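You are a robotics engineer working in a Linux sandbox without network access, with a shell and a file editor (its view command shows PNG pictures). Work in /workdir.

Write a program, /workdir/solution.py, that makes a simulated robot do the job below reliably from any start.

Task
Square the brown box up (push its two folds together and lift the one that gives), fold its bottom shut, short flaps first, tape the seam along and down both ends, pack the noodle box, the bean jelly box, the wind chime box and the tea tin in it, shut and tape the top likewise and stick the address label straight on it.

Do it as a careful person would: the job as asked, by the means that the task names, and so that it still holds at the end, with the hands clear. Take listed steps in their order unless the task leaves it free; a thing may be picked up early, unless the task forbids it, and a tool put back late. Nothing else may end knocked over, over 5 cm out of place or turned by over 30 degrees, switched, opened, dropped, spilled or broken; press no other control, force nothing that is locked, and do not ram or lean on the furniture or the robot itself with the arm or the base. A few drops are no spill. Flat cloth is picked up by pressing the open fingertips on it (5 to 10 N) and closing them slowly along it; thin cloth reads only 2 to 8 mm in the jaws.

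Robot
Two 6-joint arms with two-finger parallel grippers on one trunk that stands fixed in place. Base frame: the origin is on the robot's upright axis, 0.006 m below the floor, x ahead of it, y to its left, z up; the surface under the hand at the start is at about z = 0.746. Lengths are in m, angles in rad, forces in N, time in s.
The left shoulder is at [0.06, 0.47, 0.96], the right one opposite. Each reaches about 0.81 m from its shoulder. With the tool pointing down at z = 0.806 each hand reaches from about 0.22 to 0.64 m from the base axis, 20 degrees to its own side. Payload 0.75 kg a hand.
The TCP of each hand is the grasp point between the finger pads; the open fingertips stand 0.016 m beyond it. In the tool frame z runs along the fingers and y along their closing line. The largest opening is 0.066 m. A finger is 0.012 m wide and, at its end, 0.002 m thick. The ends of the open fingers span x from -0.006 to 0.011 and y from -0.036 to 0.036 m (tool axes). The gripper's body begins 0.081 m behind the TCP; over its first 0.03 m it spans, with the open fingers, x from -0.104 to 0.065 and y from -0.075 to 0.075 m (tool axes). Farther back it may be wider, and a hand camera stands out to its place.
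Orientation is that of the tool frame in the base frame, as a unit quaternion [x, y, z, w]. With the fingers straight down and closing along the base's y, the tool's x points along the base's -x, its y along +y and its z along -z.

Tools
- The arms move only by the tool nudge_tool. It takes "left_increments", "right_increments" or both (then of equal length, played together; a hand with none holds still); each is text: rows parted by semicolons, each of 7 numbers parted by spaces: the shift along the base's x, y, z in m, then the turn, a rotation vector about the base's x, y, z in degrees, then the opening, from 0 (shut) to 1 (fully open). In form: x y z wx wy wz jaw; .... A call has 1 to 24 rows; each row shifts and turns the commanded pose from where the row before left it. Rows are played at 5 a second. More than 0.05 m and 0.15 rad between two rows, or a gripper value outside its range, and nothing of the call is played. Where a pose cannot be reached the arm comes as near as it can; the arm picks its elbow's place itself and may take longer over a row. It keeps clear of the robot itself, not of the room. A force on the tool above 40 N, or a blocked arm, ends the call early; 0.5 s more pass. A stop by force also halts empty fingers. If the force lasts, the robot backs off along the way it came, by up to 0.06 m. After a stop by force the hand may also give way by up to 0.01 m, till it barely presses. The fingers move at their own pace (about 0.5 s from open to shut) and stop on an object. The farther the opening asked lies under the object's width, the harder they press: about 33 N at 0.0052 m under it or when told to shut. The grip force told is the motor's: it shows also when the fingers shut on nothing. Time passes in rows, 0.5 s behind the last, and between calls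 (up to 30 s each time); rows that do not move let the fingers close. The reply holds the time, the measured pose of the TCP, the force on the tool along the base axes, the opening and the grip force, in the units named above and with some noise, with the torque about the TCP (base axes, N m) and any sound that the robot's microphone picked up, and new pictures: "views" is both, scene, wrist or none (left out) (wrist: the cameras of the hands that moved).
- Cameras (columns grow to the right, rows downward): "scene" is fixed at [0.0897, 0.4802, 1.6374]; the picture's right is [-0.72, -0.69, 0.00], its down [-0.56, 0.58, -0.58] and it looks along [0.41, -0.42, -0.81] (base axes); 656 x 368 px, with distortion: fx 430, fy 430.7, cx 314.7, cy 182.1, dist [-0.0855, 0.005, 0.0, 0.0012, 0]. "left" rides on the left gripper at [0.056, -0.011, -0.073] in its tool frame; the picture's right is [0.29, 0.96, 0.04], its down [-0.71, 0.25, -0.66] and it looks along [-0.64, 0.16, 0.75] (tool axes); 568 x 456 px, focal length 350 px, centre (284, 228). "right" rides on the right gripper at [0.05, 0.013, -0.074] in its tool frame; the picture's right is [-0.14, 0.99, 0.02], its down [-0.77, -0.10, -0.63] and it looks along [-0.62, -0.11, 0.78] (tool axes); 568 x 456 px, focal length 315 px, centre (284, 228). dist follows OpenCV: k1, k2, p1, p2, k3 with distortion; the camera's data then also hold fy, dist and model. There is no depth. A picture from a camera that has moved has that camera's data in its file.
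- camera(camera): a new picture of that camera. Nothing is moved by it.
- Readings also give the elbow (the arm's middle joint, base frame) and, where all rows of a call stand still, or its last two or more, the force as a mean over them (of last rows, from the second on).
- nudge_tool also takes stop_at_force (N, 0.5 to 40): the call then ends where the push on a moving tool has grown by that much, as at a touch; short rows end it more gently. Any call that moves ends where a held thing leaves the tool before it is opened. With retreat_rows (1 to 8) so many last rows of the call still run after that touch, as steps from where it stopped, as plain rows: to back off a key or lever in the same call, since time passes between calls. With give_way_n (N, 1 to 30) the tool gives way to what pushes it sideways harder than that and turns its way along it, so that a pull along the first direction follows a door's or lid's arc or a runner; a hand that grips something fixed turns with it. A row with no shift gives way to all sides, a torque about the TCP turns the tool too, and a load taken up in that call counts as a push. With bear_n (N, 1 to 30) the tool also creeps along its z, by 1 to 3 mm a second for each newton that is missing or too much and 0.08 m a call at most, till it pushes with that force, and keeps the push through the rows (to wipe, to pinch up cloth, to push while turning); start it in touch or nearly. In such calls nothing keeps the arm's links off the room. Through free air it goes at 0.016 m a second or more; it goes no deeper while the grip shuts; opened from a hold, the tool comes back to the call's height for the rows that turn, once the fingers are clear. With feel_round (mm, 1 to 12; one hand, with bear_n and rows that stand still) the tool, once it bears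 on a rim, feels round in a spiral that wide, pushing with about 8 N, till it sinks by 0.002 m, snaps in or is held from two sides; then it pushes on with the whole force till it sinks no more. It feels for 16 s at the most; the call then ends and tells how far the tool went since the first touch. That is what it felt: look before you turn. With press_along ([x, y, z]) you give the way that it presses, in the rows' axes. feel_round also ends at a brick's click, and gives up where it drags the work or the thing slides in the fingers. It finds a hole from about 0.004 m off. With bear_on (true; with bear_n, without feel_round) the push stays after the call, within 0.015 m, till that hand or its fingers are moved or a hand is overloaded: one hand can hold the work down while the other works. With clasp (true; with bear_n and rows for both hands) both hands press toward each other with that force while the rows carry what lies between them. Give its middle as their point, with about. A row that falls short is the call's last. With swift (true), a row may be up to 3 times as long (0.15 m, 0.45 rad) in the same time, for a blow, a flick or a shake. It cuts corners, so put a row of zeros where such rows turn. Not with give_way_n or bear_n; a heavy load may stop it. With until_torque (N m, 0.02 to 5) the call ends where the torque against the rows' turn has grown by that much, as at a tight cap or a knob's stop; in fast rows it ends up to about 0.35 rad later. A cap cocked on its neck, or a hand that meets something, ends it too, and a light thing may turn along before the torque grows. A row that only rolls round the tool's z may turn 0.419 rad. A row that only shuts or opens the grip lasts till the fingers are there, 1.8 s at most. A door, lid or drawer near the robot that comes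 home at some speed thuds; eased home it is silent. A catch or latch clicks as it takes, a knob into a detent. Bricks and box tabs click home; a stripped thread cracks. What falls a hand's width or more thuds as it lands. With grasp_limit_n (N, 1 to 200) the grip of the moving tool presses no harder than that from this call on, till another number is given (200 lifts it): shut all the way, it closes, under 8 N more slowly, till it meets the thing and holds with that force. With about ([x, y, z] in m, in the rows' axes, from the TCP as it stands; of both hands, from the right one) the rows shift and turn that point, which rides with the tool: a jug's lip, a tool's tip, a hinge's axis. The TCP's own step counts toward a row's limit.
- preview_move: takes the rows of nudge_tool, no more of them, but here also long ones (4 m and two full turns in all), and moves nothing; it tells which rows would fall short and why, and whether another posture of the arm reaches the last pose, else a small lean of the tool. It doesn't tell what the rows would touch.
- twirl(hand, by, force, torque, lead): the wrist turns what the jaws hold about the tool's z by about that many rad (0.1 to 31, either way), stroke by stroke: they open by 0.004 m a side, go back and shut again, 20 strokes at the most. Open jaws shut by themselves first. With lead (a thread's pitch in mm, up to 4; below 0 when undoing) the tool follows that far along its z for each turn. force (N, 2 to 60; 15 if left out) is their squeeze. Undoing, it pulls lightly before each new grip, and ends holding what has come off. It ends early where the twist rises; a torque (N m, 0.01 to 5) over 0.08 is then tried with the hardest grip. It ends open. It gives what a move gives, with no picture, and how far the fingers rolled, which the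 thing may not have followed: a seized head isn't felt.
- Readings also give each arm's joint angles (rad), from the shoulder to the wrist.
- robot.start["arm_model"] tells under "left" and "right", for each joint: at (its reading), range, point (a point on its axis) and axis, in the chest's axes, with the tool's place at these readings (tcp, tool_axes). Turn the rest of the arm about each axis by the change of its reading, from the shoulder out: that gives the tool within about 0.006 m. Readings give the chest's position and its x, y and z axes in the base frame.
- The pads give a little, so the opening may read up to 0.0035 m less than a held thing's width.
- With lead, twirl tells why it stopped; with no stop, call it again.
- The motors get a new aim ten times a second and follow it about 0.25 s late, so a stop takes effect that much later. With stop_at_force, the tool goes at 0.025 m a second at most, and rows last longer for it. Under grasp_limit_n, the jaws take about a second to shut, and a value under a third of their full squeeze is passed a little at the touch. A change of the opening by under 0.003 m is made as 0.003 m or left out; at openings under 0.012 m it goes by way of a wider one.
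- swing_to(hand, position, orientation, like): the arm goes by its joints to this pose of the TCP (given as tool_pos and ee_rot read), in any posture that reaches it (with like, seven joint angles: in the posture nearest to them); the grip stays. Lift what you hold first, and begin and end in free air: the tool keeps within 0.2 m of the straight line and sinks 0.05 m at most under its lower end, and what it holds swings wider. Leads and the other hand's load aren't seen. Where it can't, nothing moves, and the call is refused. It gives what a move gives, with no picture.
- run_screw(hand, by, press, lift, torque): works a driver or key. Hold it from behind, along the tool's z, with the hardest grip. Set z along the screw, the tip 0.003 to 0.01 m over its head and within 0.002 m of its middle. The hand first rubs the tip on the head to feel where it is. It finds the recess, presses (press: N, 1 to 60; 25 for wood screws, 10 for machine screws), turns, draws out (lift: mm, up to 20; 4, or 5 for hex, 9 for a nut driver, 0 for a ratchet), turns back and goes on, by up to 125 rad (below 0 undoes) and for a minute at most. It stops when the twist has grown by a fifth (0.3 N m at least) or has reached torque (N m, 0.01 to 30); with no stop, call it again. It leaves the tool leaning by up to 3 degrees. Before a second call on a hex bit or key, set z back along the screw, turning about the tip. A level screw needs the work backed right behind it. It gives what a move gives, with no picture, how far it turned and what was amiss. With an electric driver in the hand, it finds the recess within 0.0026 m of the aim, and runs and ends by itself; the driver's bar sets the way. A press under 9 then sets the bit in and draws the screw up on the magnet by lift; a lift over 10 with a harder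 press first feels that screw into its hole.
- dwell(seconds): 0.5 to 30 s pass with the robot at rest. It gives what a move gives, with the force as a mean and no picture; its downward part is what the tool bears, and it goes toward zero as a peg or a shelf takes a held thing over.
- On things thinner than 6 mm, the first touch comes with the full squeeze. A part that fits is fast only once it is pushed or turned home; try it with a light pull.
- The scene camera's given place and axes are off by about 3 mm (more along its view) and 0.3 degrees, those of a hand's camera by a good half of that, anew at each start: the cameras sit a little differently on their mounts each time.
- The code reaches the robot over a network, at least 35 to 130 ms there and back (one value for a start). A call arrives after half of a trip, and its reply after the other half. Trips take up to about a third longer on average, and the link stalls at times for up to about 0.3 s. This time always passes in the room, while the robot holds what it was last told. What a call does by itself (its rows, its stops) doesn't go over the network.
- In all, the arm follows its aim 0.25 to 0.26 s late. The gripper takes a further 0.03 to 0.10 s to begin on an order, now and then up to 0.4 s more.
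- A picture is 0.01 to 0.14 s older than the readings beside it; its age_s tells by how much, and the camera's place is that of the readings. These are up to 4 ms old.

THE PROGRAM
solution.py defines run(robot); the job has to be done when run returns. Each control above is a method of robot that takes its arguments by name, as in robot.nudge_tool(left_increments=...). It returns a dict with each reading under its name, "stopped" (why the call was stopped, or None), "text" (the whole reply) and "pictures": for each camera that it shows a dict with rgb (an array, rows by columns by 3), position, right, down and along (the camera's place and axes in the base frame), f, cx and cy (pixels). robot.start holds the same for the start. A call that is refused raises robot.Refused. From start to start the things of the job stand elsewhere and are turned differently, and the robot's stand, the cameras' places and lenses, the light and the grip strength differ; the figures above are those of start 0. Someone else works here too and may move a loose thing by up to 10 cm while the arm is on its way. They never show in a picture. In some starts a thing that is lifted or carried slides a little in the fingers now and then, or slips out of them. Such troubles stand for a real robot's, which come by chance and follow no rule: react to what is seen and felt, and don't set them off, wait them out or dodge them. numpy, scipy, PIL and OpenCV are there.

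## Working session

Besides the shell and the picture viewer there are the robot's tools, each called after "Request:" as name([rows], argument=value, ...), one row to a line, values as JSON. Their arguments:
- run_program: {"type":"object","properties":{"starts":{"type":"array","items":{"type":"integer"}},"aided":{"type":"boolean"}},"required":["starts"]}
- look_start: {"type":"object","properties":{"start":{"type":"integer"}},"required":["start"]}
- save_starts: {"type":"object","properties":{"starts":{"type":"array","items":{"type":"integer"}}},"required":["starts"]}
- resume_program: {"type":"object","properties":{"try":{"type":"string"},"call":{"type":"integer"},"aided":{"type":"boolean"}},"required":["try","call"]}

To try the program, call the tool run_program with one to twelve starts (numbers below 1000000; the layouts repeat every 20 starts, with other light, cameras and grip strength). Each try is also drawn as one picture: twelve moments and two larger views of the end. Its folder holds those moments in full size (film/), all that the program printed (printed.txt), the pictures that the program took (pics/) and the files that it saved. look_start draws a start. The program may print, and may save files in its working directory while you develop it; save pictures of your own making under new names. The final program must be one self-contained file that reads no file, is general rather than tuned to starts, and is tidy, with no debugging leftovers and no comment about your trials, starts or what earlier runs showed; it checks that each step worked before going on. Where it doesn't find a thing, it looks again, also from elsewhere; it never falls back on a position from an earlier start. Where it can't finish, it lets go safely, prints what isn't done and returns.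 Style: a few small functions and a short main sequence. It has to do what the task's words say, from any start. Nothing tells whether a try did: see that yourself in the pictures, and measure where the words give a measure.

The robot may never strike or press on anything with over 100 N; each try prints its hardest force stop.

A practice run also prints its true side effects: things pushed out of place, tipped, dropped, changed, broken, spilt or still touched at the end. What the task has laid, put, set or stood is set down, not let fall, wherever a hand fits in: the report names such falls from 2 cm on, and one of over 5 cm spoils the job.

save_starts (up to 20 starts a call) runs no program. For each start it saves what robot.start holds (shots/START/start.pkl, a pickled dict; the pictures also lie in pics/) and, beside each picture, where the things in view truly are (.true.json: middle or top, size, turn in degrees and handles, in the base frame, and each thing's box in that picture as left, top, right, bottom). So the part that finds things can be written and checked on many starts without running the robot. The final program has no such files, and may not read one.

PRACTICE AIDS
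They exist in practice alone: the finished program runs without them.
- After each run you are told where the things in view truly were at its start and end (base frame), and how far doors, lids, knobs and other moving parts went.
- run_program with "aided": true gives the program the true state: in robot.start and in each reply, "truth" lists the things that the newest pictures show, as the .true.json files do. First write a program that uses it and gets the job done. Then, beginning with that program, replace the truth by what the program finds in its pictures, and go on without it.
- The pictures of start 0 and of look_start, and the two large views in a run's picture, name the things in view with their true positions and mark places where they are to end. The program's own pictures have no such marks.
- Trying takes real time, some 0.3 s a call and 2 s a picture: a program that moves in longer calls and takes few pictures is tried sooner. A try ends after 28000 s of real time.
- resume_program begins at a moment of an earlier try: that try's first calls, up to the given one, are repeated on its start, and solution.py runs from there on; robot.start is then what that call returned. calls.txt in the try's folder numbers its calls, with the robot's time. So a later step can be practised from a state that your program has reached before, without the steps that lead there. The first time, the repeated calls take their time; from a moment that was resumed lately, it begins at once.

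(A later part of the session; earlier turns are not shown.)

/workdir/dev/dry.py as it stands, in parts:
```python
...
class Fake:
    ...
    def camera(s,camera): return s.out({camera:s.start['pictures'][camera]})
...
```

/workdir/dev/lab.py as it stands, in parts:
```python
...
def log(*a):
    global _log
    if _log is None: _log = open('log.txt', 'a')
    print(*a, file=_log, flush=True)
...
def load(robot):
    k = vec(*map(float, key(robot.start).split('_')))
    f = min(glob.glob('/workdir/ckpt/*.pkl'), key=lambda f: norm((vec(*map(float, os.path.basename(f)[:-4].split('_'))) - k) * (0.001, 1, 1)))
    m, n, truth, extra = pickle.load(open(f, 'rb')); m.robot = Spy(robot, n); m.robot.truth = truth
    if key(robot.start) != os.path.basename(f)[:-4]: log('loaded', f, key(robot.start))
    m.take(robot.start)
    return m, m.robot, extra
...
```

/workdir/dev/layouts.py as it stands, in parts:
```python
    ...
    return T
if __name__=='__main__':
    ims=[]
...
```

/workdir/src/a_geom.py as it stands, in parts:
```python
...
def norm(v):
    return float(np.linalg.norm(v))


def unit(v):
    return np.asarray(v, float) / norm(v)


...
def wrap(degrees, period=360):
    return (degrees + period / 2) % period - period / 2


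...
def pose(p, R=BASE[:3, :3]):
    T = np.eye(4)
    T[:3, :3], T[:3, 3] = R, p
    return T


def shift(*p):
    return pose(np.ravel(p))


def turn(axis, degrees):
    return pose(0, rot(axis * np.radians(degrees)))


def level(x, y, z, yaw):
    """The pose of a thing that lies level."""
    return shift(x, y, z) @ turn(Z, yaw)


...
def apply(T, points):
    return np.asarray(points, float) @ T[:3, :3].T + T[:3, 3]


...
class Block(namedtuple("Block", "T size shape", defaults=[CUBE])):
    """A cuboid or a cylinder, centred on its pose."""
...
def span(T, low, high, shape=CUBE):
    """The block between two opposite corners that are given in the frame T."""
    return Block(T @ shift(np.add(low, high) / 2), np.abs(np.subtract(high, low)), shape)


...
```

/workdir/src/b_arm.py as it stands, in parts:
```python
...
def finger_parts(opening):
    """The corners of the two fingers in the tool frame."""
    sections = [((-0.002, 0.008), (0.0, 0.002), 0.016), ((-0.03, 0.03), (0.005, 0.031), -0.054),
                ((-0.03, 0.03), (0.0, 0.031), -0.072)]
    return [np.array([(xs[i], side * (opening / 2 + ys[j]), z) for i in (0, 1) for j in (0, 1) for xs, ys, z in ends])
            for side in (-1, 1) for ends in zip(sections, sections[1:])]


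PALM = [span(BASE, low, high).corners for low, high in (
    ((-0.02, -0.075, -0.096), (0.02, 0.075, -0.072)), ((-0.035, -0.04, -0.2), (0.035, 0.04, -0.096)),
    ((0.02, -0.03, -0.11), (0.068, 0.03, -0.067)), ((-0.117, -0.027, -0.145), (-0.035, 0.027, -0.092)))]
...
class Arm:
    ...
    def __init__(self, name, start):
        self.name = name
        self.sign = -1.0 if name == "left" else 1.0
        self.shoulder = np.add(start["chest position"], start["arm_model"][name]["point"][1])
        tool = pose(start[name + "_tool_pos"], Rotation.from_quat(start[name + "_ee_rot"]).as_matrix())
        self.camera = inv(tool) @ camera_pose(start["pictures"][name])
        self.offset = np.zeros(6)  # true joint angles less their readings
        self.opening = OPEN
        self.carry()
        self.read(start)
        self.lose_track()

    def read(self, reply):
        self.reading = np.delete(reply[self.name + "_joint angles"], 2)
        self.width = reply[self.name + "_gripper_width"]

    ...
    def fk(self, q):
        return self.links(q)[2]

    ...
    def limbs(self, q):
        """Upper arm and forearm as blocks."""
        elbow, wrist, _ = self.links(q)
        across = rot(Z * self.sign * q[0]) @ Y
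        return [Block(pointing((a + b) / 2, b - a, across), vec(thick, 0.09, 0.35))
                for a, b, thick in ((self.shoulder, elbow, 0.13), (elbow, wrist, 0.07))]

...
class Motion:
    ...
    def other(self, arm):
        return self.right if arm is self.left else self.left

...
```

View /workdir/tmp/a.png

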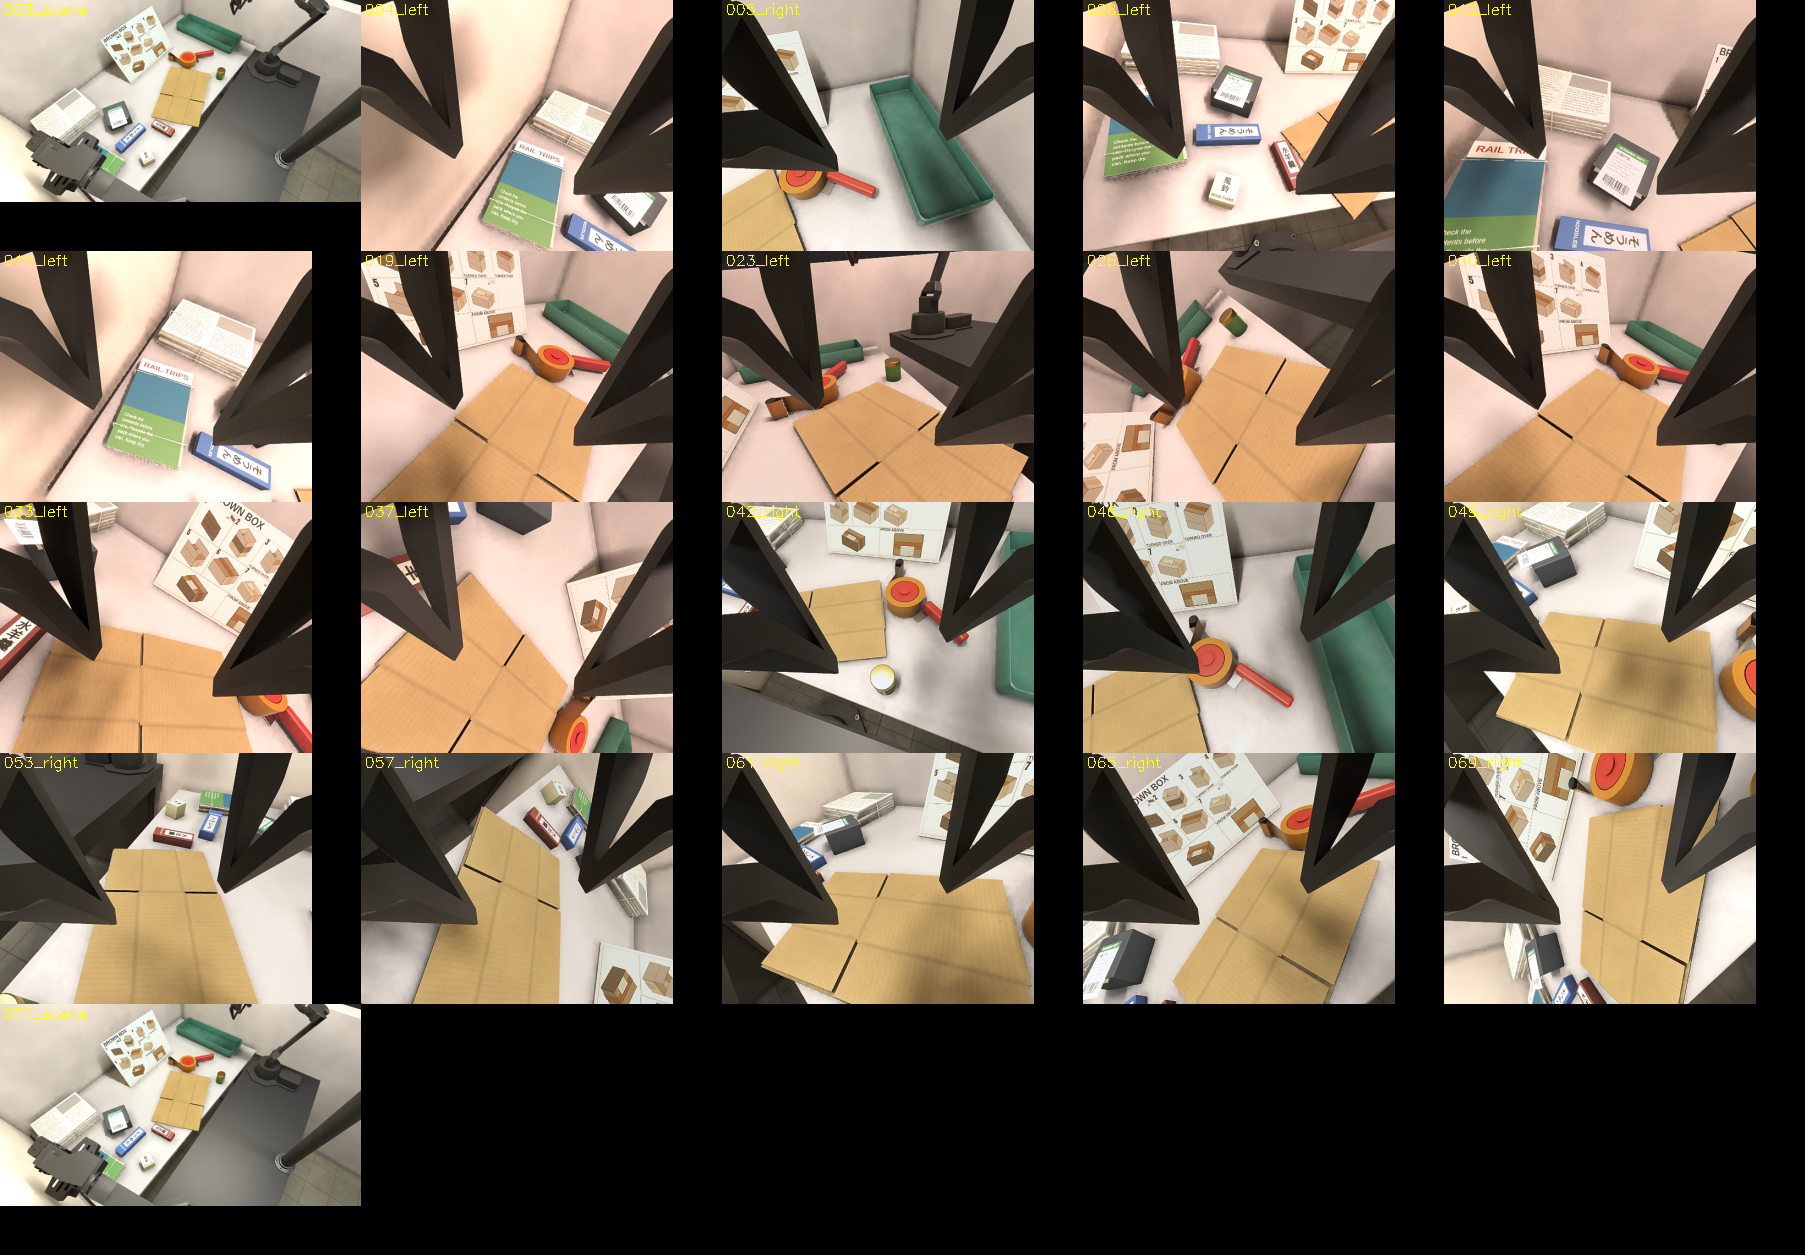

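```bash
cd /workdir && cp solution.py dev/exp_survey.py; tail -5 runs/054_start116/log.txt | cut -c1-200
cat > src/c_view.py <<'EOF'
# ---------------------------------------------------------------- pictures

# A colour is a direction and a strength of tint, seen against the grey of the table.
Colour = namedtuple("Colour", "hue spread weakest strongest")


def camera_pose(picture):
    axes = np.column_stack([picture["right"], picture["down"], picture["along"]])
    return pose(picture["position"], Rotation.from_matrix(axes).as_matrix())


def ramp(values, zero, one):
    return np.clip((values - zero) / (one - zero), 0, 1)


class View:
    """A picture with its camera. For a hand camera the pose follows the arm's calibration."""

    def __init__(self, picture, arms, arm=None):
        self.rgb = np.asarray(picture["rgb"], np.float32)
        self.f = vec(picture["f"], picture.get("fy", picture["f"]))
        self.c = vec(picture["cx"], picture["cy"]) - 0.5
        self.dist = np.array(picture.get("dist", np.zeros(5)), float)
        self.told, self.arm = camera_pose(picture), arm
        self.states = {other: (other.reading, other.width) for other in arms}
        self.white = np.ones(3)
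        self.correct()

    def correct(self, error=BASE):
        reading = self.states[self.arm][0] if self.arm else None
        moved = self.arm.fk(reading + self.arm.offset) @ inv(self.arm.fk(reading)) if self.arm else BASE
        self.T = moved @ self.told @ error

    def project(self, points):
        v = apply(inv(self.T), points)
        depth = np.maximum(v[..., 2], 1e-3)
        x, y = v[..., 0] / depth, v[..., 1] / depth
        k1, k2, p1, p2, k3 = self.dist
        r2 = np.minimum(x * x + y * y, 2.0)
        gain = 1 + r2 * (k1 + r2 * (k2 + r2 * k3))
        return np.stack([x * gain + 2 * p1 * x * y + p2 * (r2 + 2 * x * x),
                         y * gain + p1 * (r2 + 2 * y * y) + 2 * p2 * x * y], -1) * self.f + self.c

    def cover(self, bodies):
        """The pixels that convex bodies, each given by its corners, take up."""
        mask = np.zeros(self.rgb.shape[:2], np.uint8)
        for corners in bodies:
            if apply(inv(self.T), corners)[:, 2].min() > -0.01:
                hull = cv2.convexHull(np.int32(np.clip(self.project(corners), -3e4, 3e4) * 8))
                cv2.fillConvexPoly(mask, hull, 1, shift=3)
        return mask

    def arm_bodies(self):
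        bodies = []
        for arm, (reading, width) in self.states.items():
            q = reading + arm.offset
            bodies += [apply(arm.fk(q), part) for part in finger_parts(width) + PALM * (arm is not self.arm)]
            bodies += [limb.corners for limb in arm.limbs(q) if arm is not self.arm]
        return bodies

    def hidden(self, blocks=()):
        """The pixels that the robot, or one of the blocks, is in front of."""
        return cv2.dilate(self.cover(self.arm_bodies() + [block.corners for block in blocks]), np.ones((7, 7))) > 0

    @cached_property
    def tint(self):
        """Hue (0 red, 60 yellow, 120 green, 240 blue) and strength of each pixel's colour."""
        r, g, b = np.log(cv2.GaussianBlur(self.rgb, (0, 0), 0.8) / self.white + 12).astype(np.float32).transpose(2, 0, 1)
        strength, hue = cv2.cartToPolar(r - (g + b) / 2, (g - b) * 0.866, angleInDegrees=True)
        return hue, strength


def sample(image, pixels):
    """The image's values at a grid of pixels, NaN outside it."""
    grid = np.clip(pixels, -9, 9999).astype(np.float32)
    return cv2.remap(image.astype(np.float32), grid[..., 0], grid[..., 1], cv2.INTER_LINEAR, borderValue=(np.nan,) * 3)


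EOF
cat > dev/data.py <<'EOF'
import sys; sys.path.insert(0,'/workdir/dev')
from lab import *
def surveys():
    for f in sorted(glob.glob('/workdir/runs/*/survey.pkl')):
        D=pickle.load(open(f,'rb')); arms={n:Arm(n,D['start']) for n in('left','right')}; V=[]
        for e in D['views']:
            for n,a in arms.items(): a.reading,a.width=e['states'][n]
            v=View(e['pic'],list(arms.values()),arms.get(e['cam'])); v.tag=e['tag']; v.cam=e['cam']; v.truth={t['name']:t for t in e['truth']}; V.append(v)
        yield f.split('/')[-2].split('start')[1],arms,V,D['truth']
EOF
cat > tmp/col.py <<'EOF'
import sys; sys.path.insert(0,'/workdir/dev')
from data import *
rows={}
for s,arms,V,T in surveys():
    G=np.stack([*np.meshgrid(np.arange(.3,.66,.006),np.arange(-.5,.42,.006))],-1); G=np.dstack([G,np.full(G.shape[:2],.74)])
    o=[]
    for cam in('scene','left','right'):
        W=[]
        for v in V:
            if v.cam!=cam: continue
            px=sample(np.where(v.hidden()[...,None],np.nan,v.rgb),v.project(G)).reshape(-1,3); px=px[(px.max(1)<245)&(px.min(1)>70)&(px.max(1)<1.45*px.min(1))]
            if len(px)>300: W.append(np.median(px/px.mean(1,keepdims=True),0))
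        w=np.median(W,0); o+=[cam,w.round(2),np.ptp(W,axis=0).max().round(3)]
        for v in V:
            if v.cam==cam: v.white=w
    print(s,*o)
    for n in('noodle box','bean jelly box','wind chime box','tea tin','address label','red tape gun'):
        c=[(v,v.truth[n]['box']) for v in V if n in v.truth and v.cam!='scene']
        c=[(v,b) for v,b in c if b[0]>0 and b[1]>0 and b[2]<567 and b[3]<455] or c
        v,b=max(c,key=lambda k:(k[1][2]-k[1][0])*(k[1][3]-k[1][1])); cx,cy=(b[0]+b[2])/2,(b[1]+b[3])/2; r=int(max(b[2]-b[0],b[3]-b[1])*1.25)
        im=cv2.getRectSubPix((v.rgb/v.white).clip(0,255).astype(np.uint8),(r,r),(cx,cy)); rows.setdefault(n,[]).append(cv2.resize(im,(170,170),interpolation=cv2.INTER_CUBIC)[::-1,::-1,::-1])
cv2.imwrite('/workdir/tmp/a.png',np.vstack([np.hstack(r) for r in rows.values()]))
EOF
python3 tmp/col.py
```

```text
  File "/workdir/src/b_arm.py", line 87, in links
    base = rot(Z * self.sign * q[0])
                               ~^^^
TypeError: 'NoneType' object is not subscriptable

101 scene [0.98 1.   1.01] 0.0 left [1.1  0.96 0.94] 0.018 right [1.02 1.05 0.92] 0.005Traceback (most recent call last):
  File "/workdir/tmp/col.py", line 18, in <module>
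    c=[(v,v.truth[n]['box']) for v in V if n in v.truth and v.cam!='scene']
          ~~~~~~~~~~^^^^^^^
KeyError: 'box'
```

View /workdir/tmp/a.png

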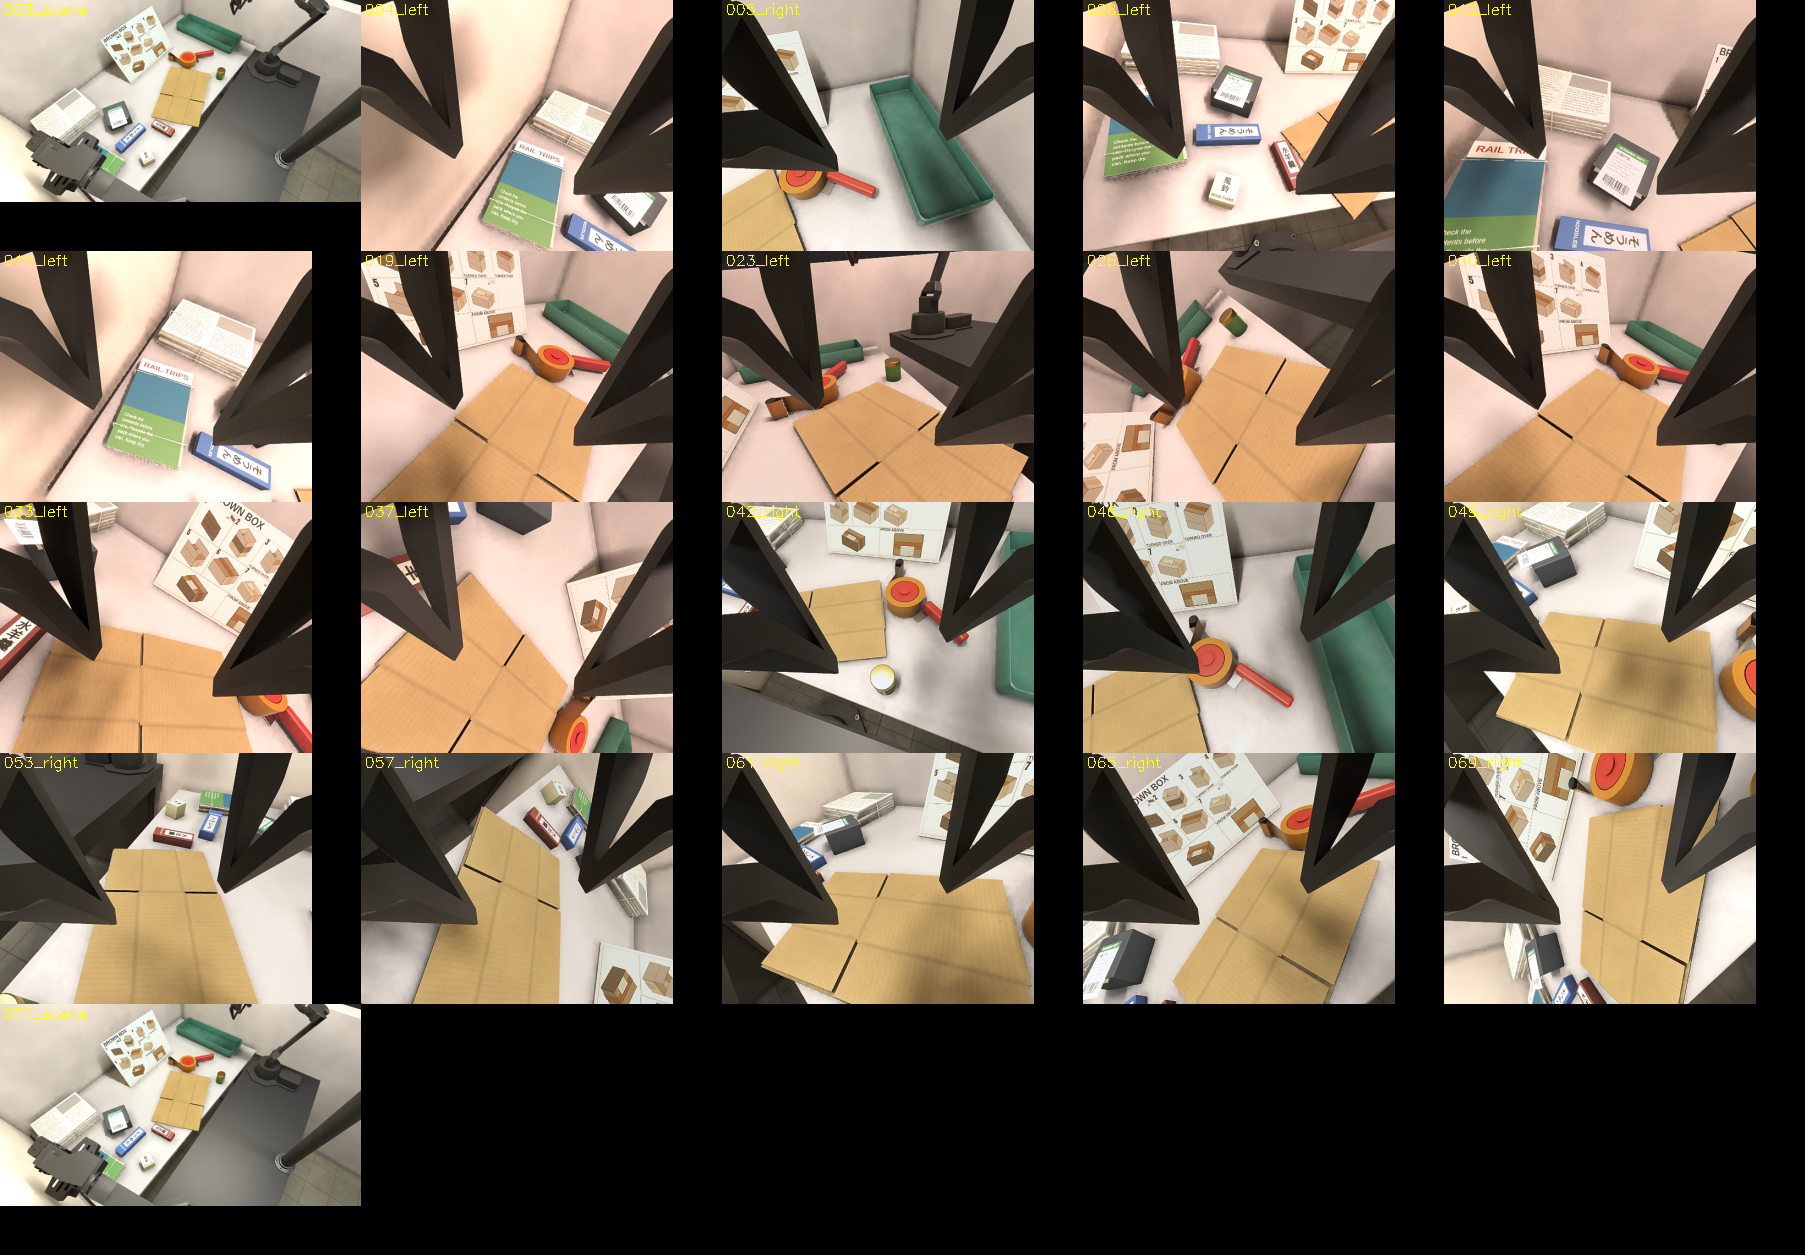

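```bash
cd /workdir && rm -f tmp/a.png && python3 - <<'EOF'
s=open('tmp/col.py').read()
s=s.replace("c=[(v,v.truth[n]['box']) for v in V if n in v.truth and v.cam!='scene']","t=T[n]; K=Block(level(*t['centre'],t['yaw']),vec(*t['size'])).corners; c=[(v,[*v.project(K).min(0),*v.project(K).max(0)]) for v in V if n in v.truth and v.cam!='scene']").replace('*1.25','*1.5')
open('tmp/col.py','w').write(s)
EOF
python3 tmp/col.py
```

```text
101 scene [0.98 1.   1.01] 0.0 left [1.1  0.96 0.94] 0.018 right [1.02 1.05 0.92] 0.005
102 scene [1.07 0.99 0.94] 0.0 left [1.01 1.01 0.98] 0.007 right [1.09 1.01 0.9 ] 0.006
110 scene [1.08 1.01 0.92] 0.0 left [1.02 0.99 0.99] 0.009 right [1.03 1.07 0.9 ] 0.004
113 scene [1.06 1.04 0.91] 0.0 left [1.   1.02 0.98] 0.005 right [1.01 1.02 0.97] 0.005
117 scene [1.01 0.98 1.01] 0.0 left [0.97 1.05 0.98] 0.017 right [0.95 1.   1.05] 0.006
18 scene [1.02 0.96 1.02] 0.001 left [0.98 1.01 1.  ] 0.014 right [0.96 1.05 0.99] 0.031
3 scene [1.05 1.05 0.9 ] 0.0 left [0.98 1.04 0.98] 0.011 right [1.08 1.01 0.92] 0.005
5 scene [1.03 1.01 0.96] 0.0 left [1.12 0.97 0.91] 0.016 right [1.04 1.   0.96] 0.007
```

View /workdir/tmp/a.png

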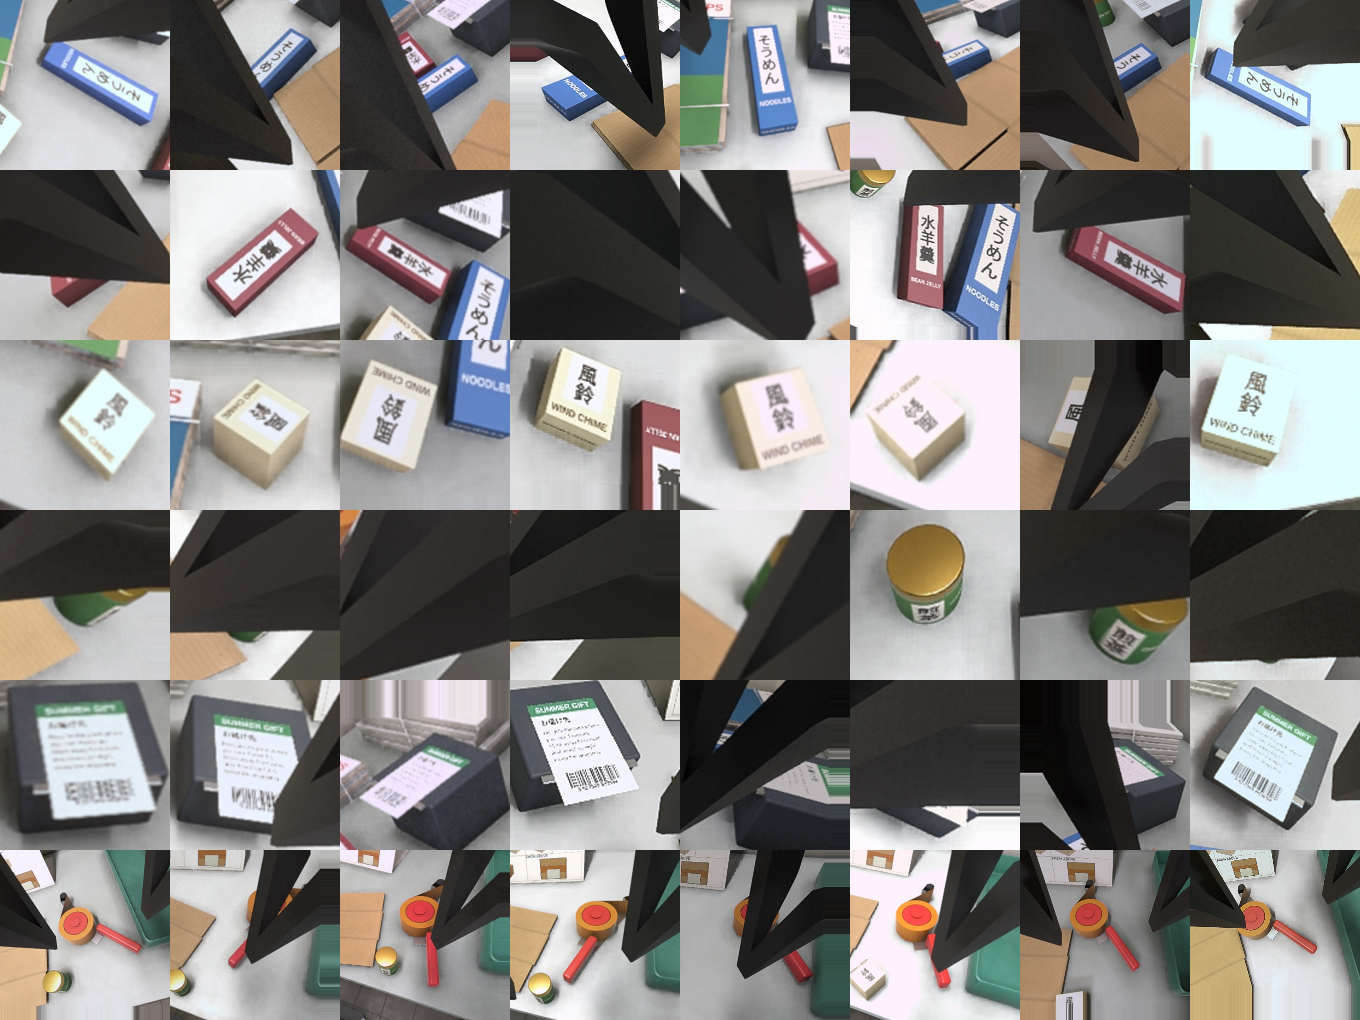

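```bash
cd /workdir && rm -f tmp/a.png && cat > src/c_view.py <<'EOF'
# ---------------------------------------------------------------- pictures

MAP_CELL = 0.004
MAP = np.stack(np.meshgrid(np.arange(0.1, 0.9, MAP_CELL), np.arange(-0.75, 0.75, MAP_CELL), [0]), -1)[:, :, 0]


def camera_pose(picture):
    axes = np.column_stack([picture["right"], picture["down"], picture["along"]])
    return pose(picture["position"], Rotation.from_matrix(axes).as_matrix())


def ramp(values, zero, one):
    return np.clip((values - zero) / (one - zero), 0, 1)


def sample(image, pixels):
    """The image's values at a grid of pixels, NaN outside it."""
    grid = np.clip(pixels, -9, 9999).astype(np.float32)
    return cv2.remap(np.float32(image), grid[..., 0], grid[..., 1], cv2.INTER_LINEAR, borderValue=(np.nan,) * 3)


class View:
    """A picture with its camera and with the arms' readings at that moment."""

    def __init__(self, picture, arms, arm=None):
        self.raw = np.asarray(picture["rgb"])
        self.f = vec(picture["f"], picture.get("fy", picture["f"]))
        self.c = vec(picture["cx"], picture["cy"]) - 0.5
        self.dist = np.array(picture.get("dist", np.zeros(5)), float)
        self.told, self.arm = camera_pose(picture), arm
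        self.states = {other: (other.reading, other.width, other.cargo) for other in arms}
        self.white = np.ones(3)
        self.correct(BASE)

    def correct(self, scene_error):
        """Put the camera where it truly is."""
        if self.arm:
            reading = self.states[self.arm][0]
            self.T = self.arm.fk(reading + self.arm.offset) @ inv(self.arm.fk(reading)) @ self.told @ self.arm.mount_error
        else:
            self.T = self.told @ scene_error

    def project(self, points):
        v = (points - self.T[:3, 3]) @ self.T[:3, :3]
        depth = np.maximum(v[..., 2], 1e-3)
        x, y = v[..., 0] / depth, v[..., 1] / depth
        k1, k2, p1, p2, k3 = self.dist
        r2 = np.minimum(x * x + y * y, 2.0)
        gain = 1 + r2 * (k1 + r2 * (k2 + r2 * k3))
        return np.stack([x * gain + 2 * p1 * x * y + p2 * (r2 + 2 * x * x),
                         y * gain + p1 * (r2 + 2 * y * y) + 2 * p2 * x * y], -1) * self.f + self.c

    def cover(self, bodies):
        """The pixels that convex bodies, each given by its corners, take up."""
        mask = np.zeros(self.raw.shape[:2], np.uint8)
        for corners in bodies:
            if apply(inv(self.T), corners)[:, 2].min() > -0.02:
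                hull = cv2.convexHull(np.int32(np.clip(self.project(corners), -3e4, 3e4) * 8))
                cv2.fillConvexPoly(mask, hull, 1, shift=3)
        return mask

    def hidden(self, blocks=(), cargo=True):
        """The pixels that show the robot or one of the blocks."""
        bodies = [block.corners for block in blocks]
        for arm, (reading, width, held) in self.states.items():
            q = reading + arm.offset
            parts = finger_parts(width) + PALM * (arm is not self.arm) + [block.corners for block in held] * cargo
            bodies += [apply(arm.fk(q), part) for part in parts]
            bodies += [limb.corners for limb in arm.limbs(q) if arm is not self.arm]
        return cv2.dilate(self.cover(bodies), np.ones((7, 7) if self.arm else (3, 3))) > 0

    def table_grey(self, height):
        """Colours of the grey pixels in the middle of the table, each scaled to a mean of 1."""
        grid = MAP[70:290:2, 50:140:2] + height * Z
        colours = sample(np.where(self.hidden()[..., None], np.nan, self.raw), self.project(grid)).reshape(-1, 3)
        high, low = colours.max(1), colours.min(1)
        colours = colours[(high < 248) & (low > 55) & (high < 1.45 * low)]
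        return colours / colours.mean(1, keepdims=True)

    @cached_property
    def rgb(self):
        return np.float32(np.minimum(self.raw / self.white, 255 / self.white.max()))

    @cached_property
    def tint(self):
        """Hue (0 red, 60 yellow, 120 green, 240 blue) and strength of each pixel's colour."""
        r, g, b = cv2.split(np.log(cv2.GaussianBlur(self.rgb, (0, 0), 0.7) + 12))
        return cv2.cartToPolar(r - (g + b) / 2, (g - b) * 0.866, angleInDegrees=True)[::-1]

    @cached_property
    def lightness(self):
        """Each pixel's brightness against that of the picture's light parts."""
        grey = self.rgb.max(2)
        return grey / np.percentile(grey, 88)


def tinted(hue, spread, weakest, strongest=9.0):
    """A colour: a function that tells for each pixel of a view how like it is, from 0 to 1."""
    def likeness(view):
        hues, strength = view.tint
        return (ramp(np.abs(wrap(hues - hue)), spread + 8, spread) * ramp(strength, 0.55 * weakest, weakest)
                * ramp(strength, 1.25 * strongest, strongest))
    return likeness


def dark(view):
    return ramp(view.lightness, 0.72, 0.58) * ramp(view.tint[1], 0.42, 0.3)


def not_dark(view):
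    return 1 - dark(view)


def search(views, parts, hidden, yaws, near=None):
    """Where on the table a thing is most likely to lie, as x, y and yaw.

    The parts are (block, colour) pairs of the thing at the origin. Each should show its colour, and its surroundings not.
    """
    maps = []
    for block, colour in parts:
        grid = MAP + block.T[2, 3] * Z
        seen = np.array([sample(np.where(mask, np.nan, colour(view)), view.project(grid)) for view, mask in zip(views, hidden)])
        maps.append(np.float32((np.nansum(seen, 0) + 0.05) / (np.isfinite(seen).sum(0) + 0.3)))
    allowed = np.linalg.norm(MAP[..., :2] - near[:2], axis=2) < near[2] if near is not None else 1
    best = (-np.inf,)
    for yaw in yaws:
        score = 0
        for (block, _), likeness in zip(parts, maps):
            outline = apply(turn(Z, yaw), block.corners)[:, :2] / MAP_CELL
            half = int(np.abs(outline).max()) + 6
            inside = np.zeros((2 * half + 1,) * 2, np.float32)
            cv2.fillConvexPoly(inside, cv2.convexHull(np.int32((outline + half) * 8)), 1, shift=3)
            around = cv2.dilate(inside, np.ones((11, 11))) - cv2.dilate(inside, np.ones((3, 3)))
            score = score + cv2.filter2D(likeness, -1, inside / inside.sum() - around / around.sum())
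        score = score * allowed
        cell = np.unravel_index(score.argmax(), score.shape)
        best = max(best, (score[cell] / len(parts), *MAP[cell][:2], yaw))
    return vec(*best[1:])


def outline_points(view, bodies, hidden, merged):
    """Points on the visible outline of convex bodies, as weights on their corners, and the outward directions there."""
    pixels = view.project(np.vstack(bodies))
    count = len(pixels)
    weights, normals, first = [np.zeros((0, count))], [np.zeros((0, 2))], 0
    for corners in bodies:
        hull = first + cv2.convexHull(np.float32(pixels[first:first + len(corners)]), returnPoints=False)[:, 0]
        first += len(corners)
        for i, j in zip(hull, np.roll(hull, -1)):
            edge = pixels[j] - pixels[i]
            if 1.5 < norm(edge) < 3000:
                t = np.linspace(0, 1, 2 * int(norm(edge) / 7) + 3)[1::2]
                weights.append(np.zeros((len(t), count)))
                weights[-1][:, i], weights[-1][:, j] = 1 - t, t
                normals.append(np.tile(unit((edge[1], -edge[0])), (len(t), 1)))
    weights, normals = np.vstack(weights), np.vstack(normals)
    if len(weights):
        at = view.project(weights @ np.vstack(bodies))[None]
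        keep = (sample(hidden, at)[0] == 0) & (sample(view.cover(bodies * merged), at + 2.5 * normals)[0] < 0.3)
        weights, normals = weights[keep], normals[keep]
    return weights, normals


def find_edges(view, likeness, pixels, normals, reach, merged):
    """How far out along each normal the colour ends; NaN where it is not seen to end."""
    steps = np.arange(-reach - 5.0, reach + 6.0)
    lines = pixels[:, None] + normals[:, None] * steps[:, None]
    beside = normals[:, None, ::-1] * (1.5, -1.5)
    like = sample(likeness, lines)
    rgb = np.mean([sample(view.rgb, lines + k * beside) for k in (-1, 0, 1)], axis=0)
    middle = np.arange(5, len(steps) - 5)
    inside, outside = (np.max([like[:, middle + side * k] for k in ks], axis=0) for side, ks in ((-1, (2, 3)), (1, (3,))))
    slope = np.nan_to_num(np.linalg.norm(np.gradient(rgb, axis=1), axis=2))
    sharp = np.sqrt(slope[:, middle] / (slope[:, middle] + 12))
    score = np.nan_to_num(inside - merged * outside) * sharp * (1 - 0.15 * np.abs(steps[middle]) / reach)
    score *= (slope[:, middle] >= slope[:, middle - 1]) & (slope[:, middle] >= slope[:, middle + 1])
    rows, best = np.arange(len(pixels)), middle[score.argmax(1)]
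    before, peak, after = (slope[rows, best + k] for k in (-1, 0, 1))
    fraction = np.clip((before - after) / (2 * (before + after - 2 * peak) - 1e-6), -0.5, 0.5)
    return np.where(score.max(1) > 0.22, steps[best] + fraction, np.nan)


def fit(views, bodies_of, guess, doubt, colour, hidden, reaches=(12, 8, 5, 3, 2), merged=True):
    """Adjust the values until the outline of bodies_of(values) lies on the colour's edges in the views.

    bodies_of gives a function from a view to the convex bodies to be seen in it. doubt tells how far off each
    guess may be. Returns the values and, for each view, how many outline points there are and how many of them fit.
    """
    likeness = [np.where(mask, np.nan, colour(view)) for view, mask in zip(views, hidden)]

    def misses(change):
        bodies = bodies_of(guess + change * doubt)
        return [np.sum((view.project(weights @ np.vstack(bodies(view))) - edge) * normals, axis=1)
                for view, weights, normals, edge in marks]

    def residuals(change):
        miss = np.nan_to_num(np.concatenate(misses(change))) / scale
        return np.r_[np.sign(miss) * np.sqrt(np.log1p(miss ** 2)) * 0.5, change]

    change = np.zeros(len(guess))
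    for reach in reaches:
        bodies, marks, scale = bodies_of(guess + change * doubt), [], max(reach / 4, 0.7)
        for view, like, mask in zip(views, likeness, hidden):
            weights, normals = outline_points(view, bodies(view), mask, merged)
            edge = view.project(weights @ np.vstack(bodies(view)))
            if len(edge):
                edge += normals * find_edges(view, like, edge, normals, reach if view.arm else reach // 3 + 2, merged)[:, None]
            marks.append((view, weights, normals, edge))
        change = least_squares(residuals, change, max_nfev=6, ftol=1e-3).x
    return guess + change * doubt, np.array([(len(miss), np.sum(np.abs(miss) < 2)) for miss in misses(change)])


EOF
cat > src/d_things.py <<'EOF'
# ---------------------------------------------------------------- the things of the job

BROWN = tinted(36, 14, 0.3, 0.85)
CARD, FLAP = 0.004, 0.0813
SHORT, LONG = (0, 2), (1, 3)  # the walls, counted round the box from the one on its +x side
HALF = (0.115, 0.08, 0.115, 0.08)  # from the box's middle to the inside of each wall
HINGE = (0.0465, 0.0505, 0.0465, 0.0505)  # from the middle of each wall to its flaps


class Carton:
    """The brown box. Its x runs along the seams and its z toward the end that is being worked on."""

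    def __init__(self, T, corner=2.0, upper=(0, 0, 0, 0), lower=(0, 0, 0, 0)):
        self.T, self.corner = T, corner  # the corner angle is 90 when the box is square
        self.upper, self.lower = vec(*upper), vec(*lower)  # how far each flap is folded inward

    def wall(self, k):
        """The frame in the middle of a wall's inner face, with x outward."""
        if k in SHORT:
            return self.T @ turn(Z, 90 * k) @ level(HALF[k], 0, 0, self.corner - 90)
        return self.T @ turn(Z, 90 * k) @ shift(HALF[k] * sin(self.corner), -HALF[k] * cos(self.corner), 0)

    def walls(self):
        return [span(self.wall(k), (0, -HALF[k - 1], -HINGE[k]), (CARD, HALF[k - 1], HINGE[k])) for k in range(4)]

    def flaps(self, end):
        return [span(self.wall(k) @ shift(0, 0, end * HINGE[k]) @ turn(Y, -end * angle),
                     (0, 0.0027 - HALF[k - 1], 0), (CARD, HALF[k - 1] - 0.0027, end * FLAP))
                for k, angle in enumerate(self.upper if end > 0 else self.lower)]

    def blocks(self):
        return self.walls() + self.flaps(1) + self.flaps(-1)


def same_in_all(blocks):
    bodies = [block.corners for block in blocks]
    return lambda view: bodies


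def lying_carton(x, y, table, yaw, corner):
    return Carton(level(x, y, table + CARD + HALF[1] * sin(corner), yaw) @ turn(X, 90), corner)


EOF
sed -i 's/^        self.offset = np.zeros(6)  # true/        self.mount_error = BASE\n&/' src/b_arm.py
cat >> dev/data.py <<'EOF'
def balance(V,z=.74):
    for cam in('scene','left','right'):
        W=[v for v in V if v.cam==cam]; w=np.median(np.vstack([v.table_grey(z) for v in W]),0)
        for v in W: v.white=w
def draw(v,bodies,hidden=None,colour=None,merged=True,zoom=None):
    im=np.ascontiguousarray(v.rgb.clip(0,255).astype(np.uint8)[...,::-1]); h=v.hidden() if hidden is None else hidden
    im[h]=im[h]*.5+(60,0,60)
    if colour: im=np.uint8(im*.6+colour(v)[...,None]*(0,100,100))
    w,n=outline_points(v,bodies,h,merged); P=v.project(w@np.vstack(bodies))
    if zoom:
        K=v.project(np.vstack(bodies)).clip(-50,700); c=(K.max(0)+K.min(0))/2; s=zoom/(np.ptp(K,axis=0).max()*1.3+10); M=np.array([[s,0,zoom/2-s*c[0]],[0,s,zoom/2-s*c[1]]]); im=cv2.warpAffine(im,M,(zoom,zoom),flags=cv2.INTER_CUBIC); P=P*s+M[:,2]
    for p in P: cv2.circle(im,np.int32(p*8),8,(0,255,0),-1,cv2.LINE_AA,3)
    return im
def sheet(ims,cols,sc=1):
    ims=[cv2.resize(i,None,fx=sc,fy=sc,interpolation=cv2.INTER_AREA) for i in ims]; H=max(i.shape[0] for i in ims);W=max(i.shape[1] for i in ims)
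    ims=[np.pad(i,((0,H-i.shape[0]),(0,W-i.shape[1]),(0,0))) for i in ims]
    while len(ims)%cols: ims.append(np.zeros_like(ims[0]))
    cv2.imwrite('/workdir/tmp/a.png',np.vstack([np.hstack(ims[i:i+cols]) for i in range(0,len(ims),cols)]))
def true_flatbox(T):
    P=[(-.08,0,'brown box'),(.0799,0,'brown box back wall'),(-.1151,0,'brown box left wall'),(.115,0,'brown box right wall')]
    for u,w,h in((-.08,'front',.0911),(.0799,'back',.0911),(-.1151,'left',.0872),(.115,'right',.0872)): P+=[(u,h,f'brown box {w} top flap'),(u,-h,f'brown box {w} bottom flap')]
    P=[p for p in P if p[2] in T]; A=np.array([complex(*p[:2]) for p in P]); B=np.array([complex(*T[p[2]]['centre'][:2]) for p in P])
    r=np.sum((B-B.mean())*np.conj(A-A.mean())); r/=abs(r); c=B.mean()-r*A.mean()
    z=np.mean([T[n]['centre'][2]-d for n,d in(('brown box',.002),('brown box back wall',.0116),('brown box left wall',.0088),('brown box right wall',.0048)) if n in T])
    return vec(c.real,c.imag,z,np.degrees(np.angle(r)))
EOF
cat > tmp/cal.py <<'EOF'
import sys,time; sys.path.insert(0,'/workdir/dev')
from data import *
def small(v): return pose(v[:3],rot(v[3:]))
def calibrate(arms,V,views):
    A=list(arms.values())
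    g=search(views[:1],[(span(BASE,(-.195,-.13,.745),(.195,.13,.755)),BROWN)],[views[0].hidden()],range(-130,-49,4))
    def bodies(p):
        for a,k in zip(A,(p[10:22],p[22:])): a.offset,a.mount_error=k[:6],small(k[6:])
        for v in views: v.correct(small(p[4:10]))
        return same_in_all(lying_carton(*p[:4],2).blocks())
    doubt=np.r_[.02,.02,.012,5,.003,.003,.005,.005,.005,.005,[.03,.004,.004,.05,.035,.03,.0015,.0015,.0025,.003,.003,.003]*2]
    guess=np.r_[g[:2],.741,g[2],np.zeros(30)]
    p,c=fit(views,bodies,guess,doubt,BROWN,[v.hidden() for v in views],(70,40,20,8,4,2))
    bodies(p)
    for v in V: v.correct(small(p[4:10]))
    return p,c,g
if __name__=='__main__':
  out=[]
  for s,arms,V,T in surveys():
    balance(V); t=time.time(); views=V[:1]+[v for v in V if v.tag=='cal']
    p,c,g=calibrate(arms,V,views); tr=true_flatbox(T)
    print(s,'%.1fs'%(time.time()-t),'search',((g-tr[[0,1,3]])*(1e3,1e3,1)).round(),'fit',((p[:4]-tr)*(1e3,1e3,1e3,1)).round(1),(c[:,1]/c[:,0]*100).astype(int),'\n    ',(p[4:]*1000).round().astype(int))
    out.append((s,arms,V,T,p))
  pickle.dump(out,open('/workdir/tmp/cal.pkl','wb'))
  b=[k.corners for k in lying_carton(*p[:4],2).blocks()]; sheet([draw(v,b) for v in views[:12:2]],3,.9)
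EOF
python3 tmp/cal.py
```

```text
101 2.6s search [ 7. -8. -0.] fit [0.6 4.4 0.5 0.4] [ 95  93  94  97  96  94  95  95  98  97  95  97 100] 
     [ -1  -2   2   5  -5  -2  10  -1  -1 -48  15   2  -1   1   0   1  -1   0  -8  -5  -3  52 -10 -25   0   0  -3  -2   3   2]
102 2.7s search [  1. -12.   1.] fit [-3.2 -3.9  1.8 -1.2] [96 92 98 94 95 95 94 93 96 86 99 98 97] 
     [ -1   1   2  -2  -1   1  24  -3   2 -28 -20   6   1   0  -1  -3   0   0 -33  -6  -6  67  58  -1  -1   1  -2   1   0   0]
110 3.5s search [  37. -189.   10.] fit [  33.2 -178.1    8.8    0.3] [14 31 38 32 36 27 37 28 61 48 34 37 40] 
     [  0   0   0   1   1  -1 -52  -1  -2  80  11  18   0  -1  -2   1   0   0 -40   1  -3  27 -14  13  -2   1  -1  -1  -4  -2]
113 3.7s search [406.  68. -33.] fit [409.8  48.4   9.2 -29.5] [                  15                    6                    0                   32                    0                    5                    8                   11 -9223372036854775808
                   27                   14                   12                   14] 
     [  0   0   0  -1   0   0  27   0   0 -33 -67  31   0   0   0   0   0   0  48   0  -1 -61  -5  -3   0   0   0   1   0   0]
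117 3.5s search [442. -99. -48.] fit [ 460.7 -125.4   21.7  -50.1] [                  10                   17                    0                   16                   18                   11                    0                    0 -9223372036854775808
 -9223372036854775808 -9223372036854775808                    6                    4] 
     [  0   0   0   0  -1  -1  12   3   3 -14   9  12   0   0   1   0   0   0  -4   1   0  -3 -28   7   0   0   0   0   0   0]
18 2.8s search [-7. -9.  1.] fit [-2.2 -0.1  0.8  0.5] [99 91 98 96 92 99 97 91 96 96 86 96 83] 
     [  1   0  -2   1  -1  -4 -15  -5   6  40  15  38   0  -2  -1  -2   1   0  20   3   1 -49  -7 -37  -3   0  -1   1  -3  -2]
3 3.0s search [-19.  20.  -8.] fit [2.5 0.2 0.7 0.1] [89 92 88 91 95 98 97 94 97 93 93 96 97] 
     [  1   1   0  -5   4   0  13  -2   5 -36 -22  52   0   0   1  -2  -1  -1   0   2  -6   1  -1   2   0   0  -3   3  -1  -1]
5 2.6s search [-3.  1. -0.] fit [-1.4 -0.7  2.2  0.1] [96 89 94 93 95 98 87 95 96 98 85 93 97] 
     [  0  -1   4   2   0  -2 -23  -1  -5  65  20  35  -1  -1   1  -3  -1  -1  19  -1  -9 -41  22 -24   0   2  -1   1  -2  -1]/workdir/tmp/cal.py:22: RuntimeWarning: invalid value encountered in divide
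  print(s,'%.1fs'%(time.time()-t),'search',((g-tr[[0,1,3]])*(1e3,1e3,1)).round(),'fit',((p[:4]-tr)*(1e3,1e3,1e3,1)).round(1),(c[:,1]/c[:,0]*100).astype(int),'\n    ',(p[4:]*1000).round().astype(int))
/workdir/tmp/cal.py:22: RuntimeWarning: invalid value encountered in cast
  print(s,'%.1fs'%(time.time()-t),'search',((g-tr[[0,1,3]])*(1e3,1e3,1)).round(),'fit',((p[:4]-tr)*(1e3,1e3,1e3,1)).round(1),(c[:,1]/c[:,0]*100).astype(int),'\n    ',(p[4:]*1000).round().astype(int))
```

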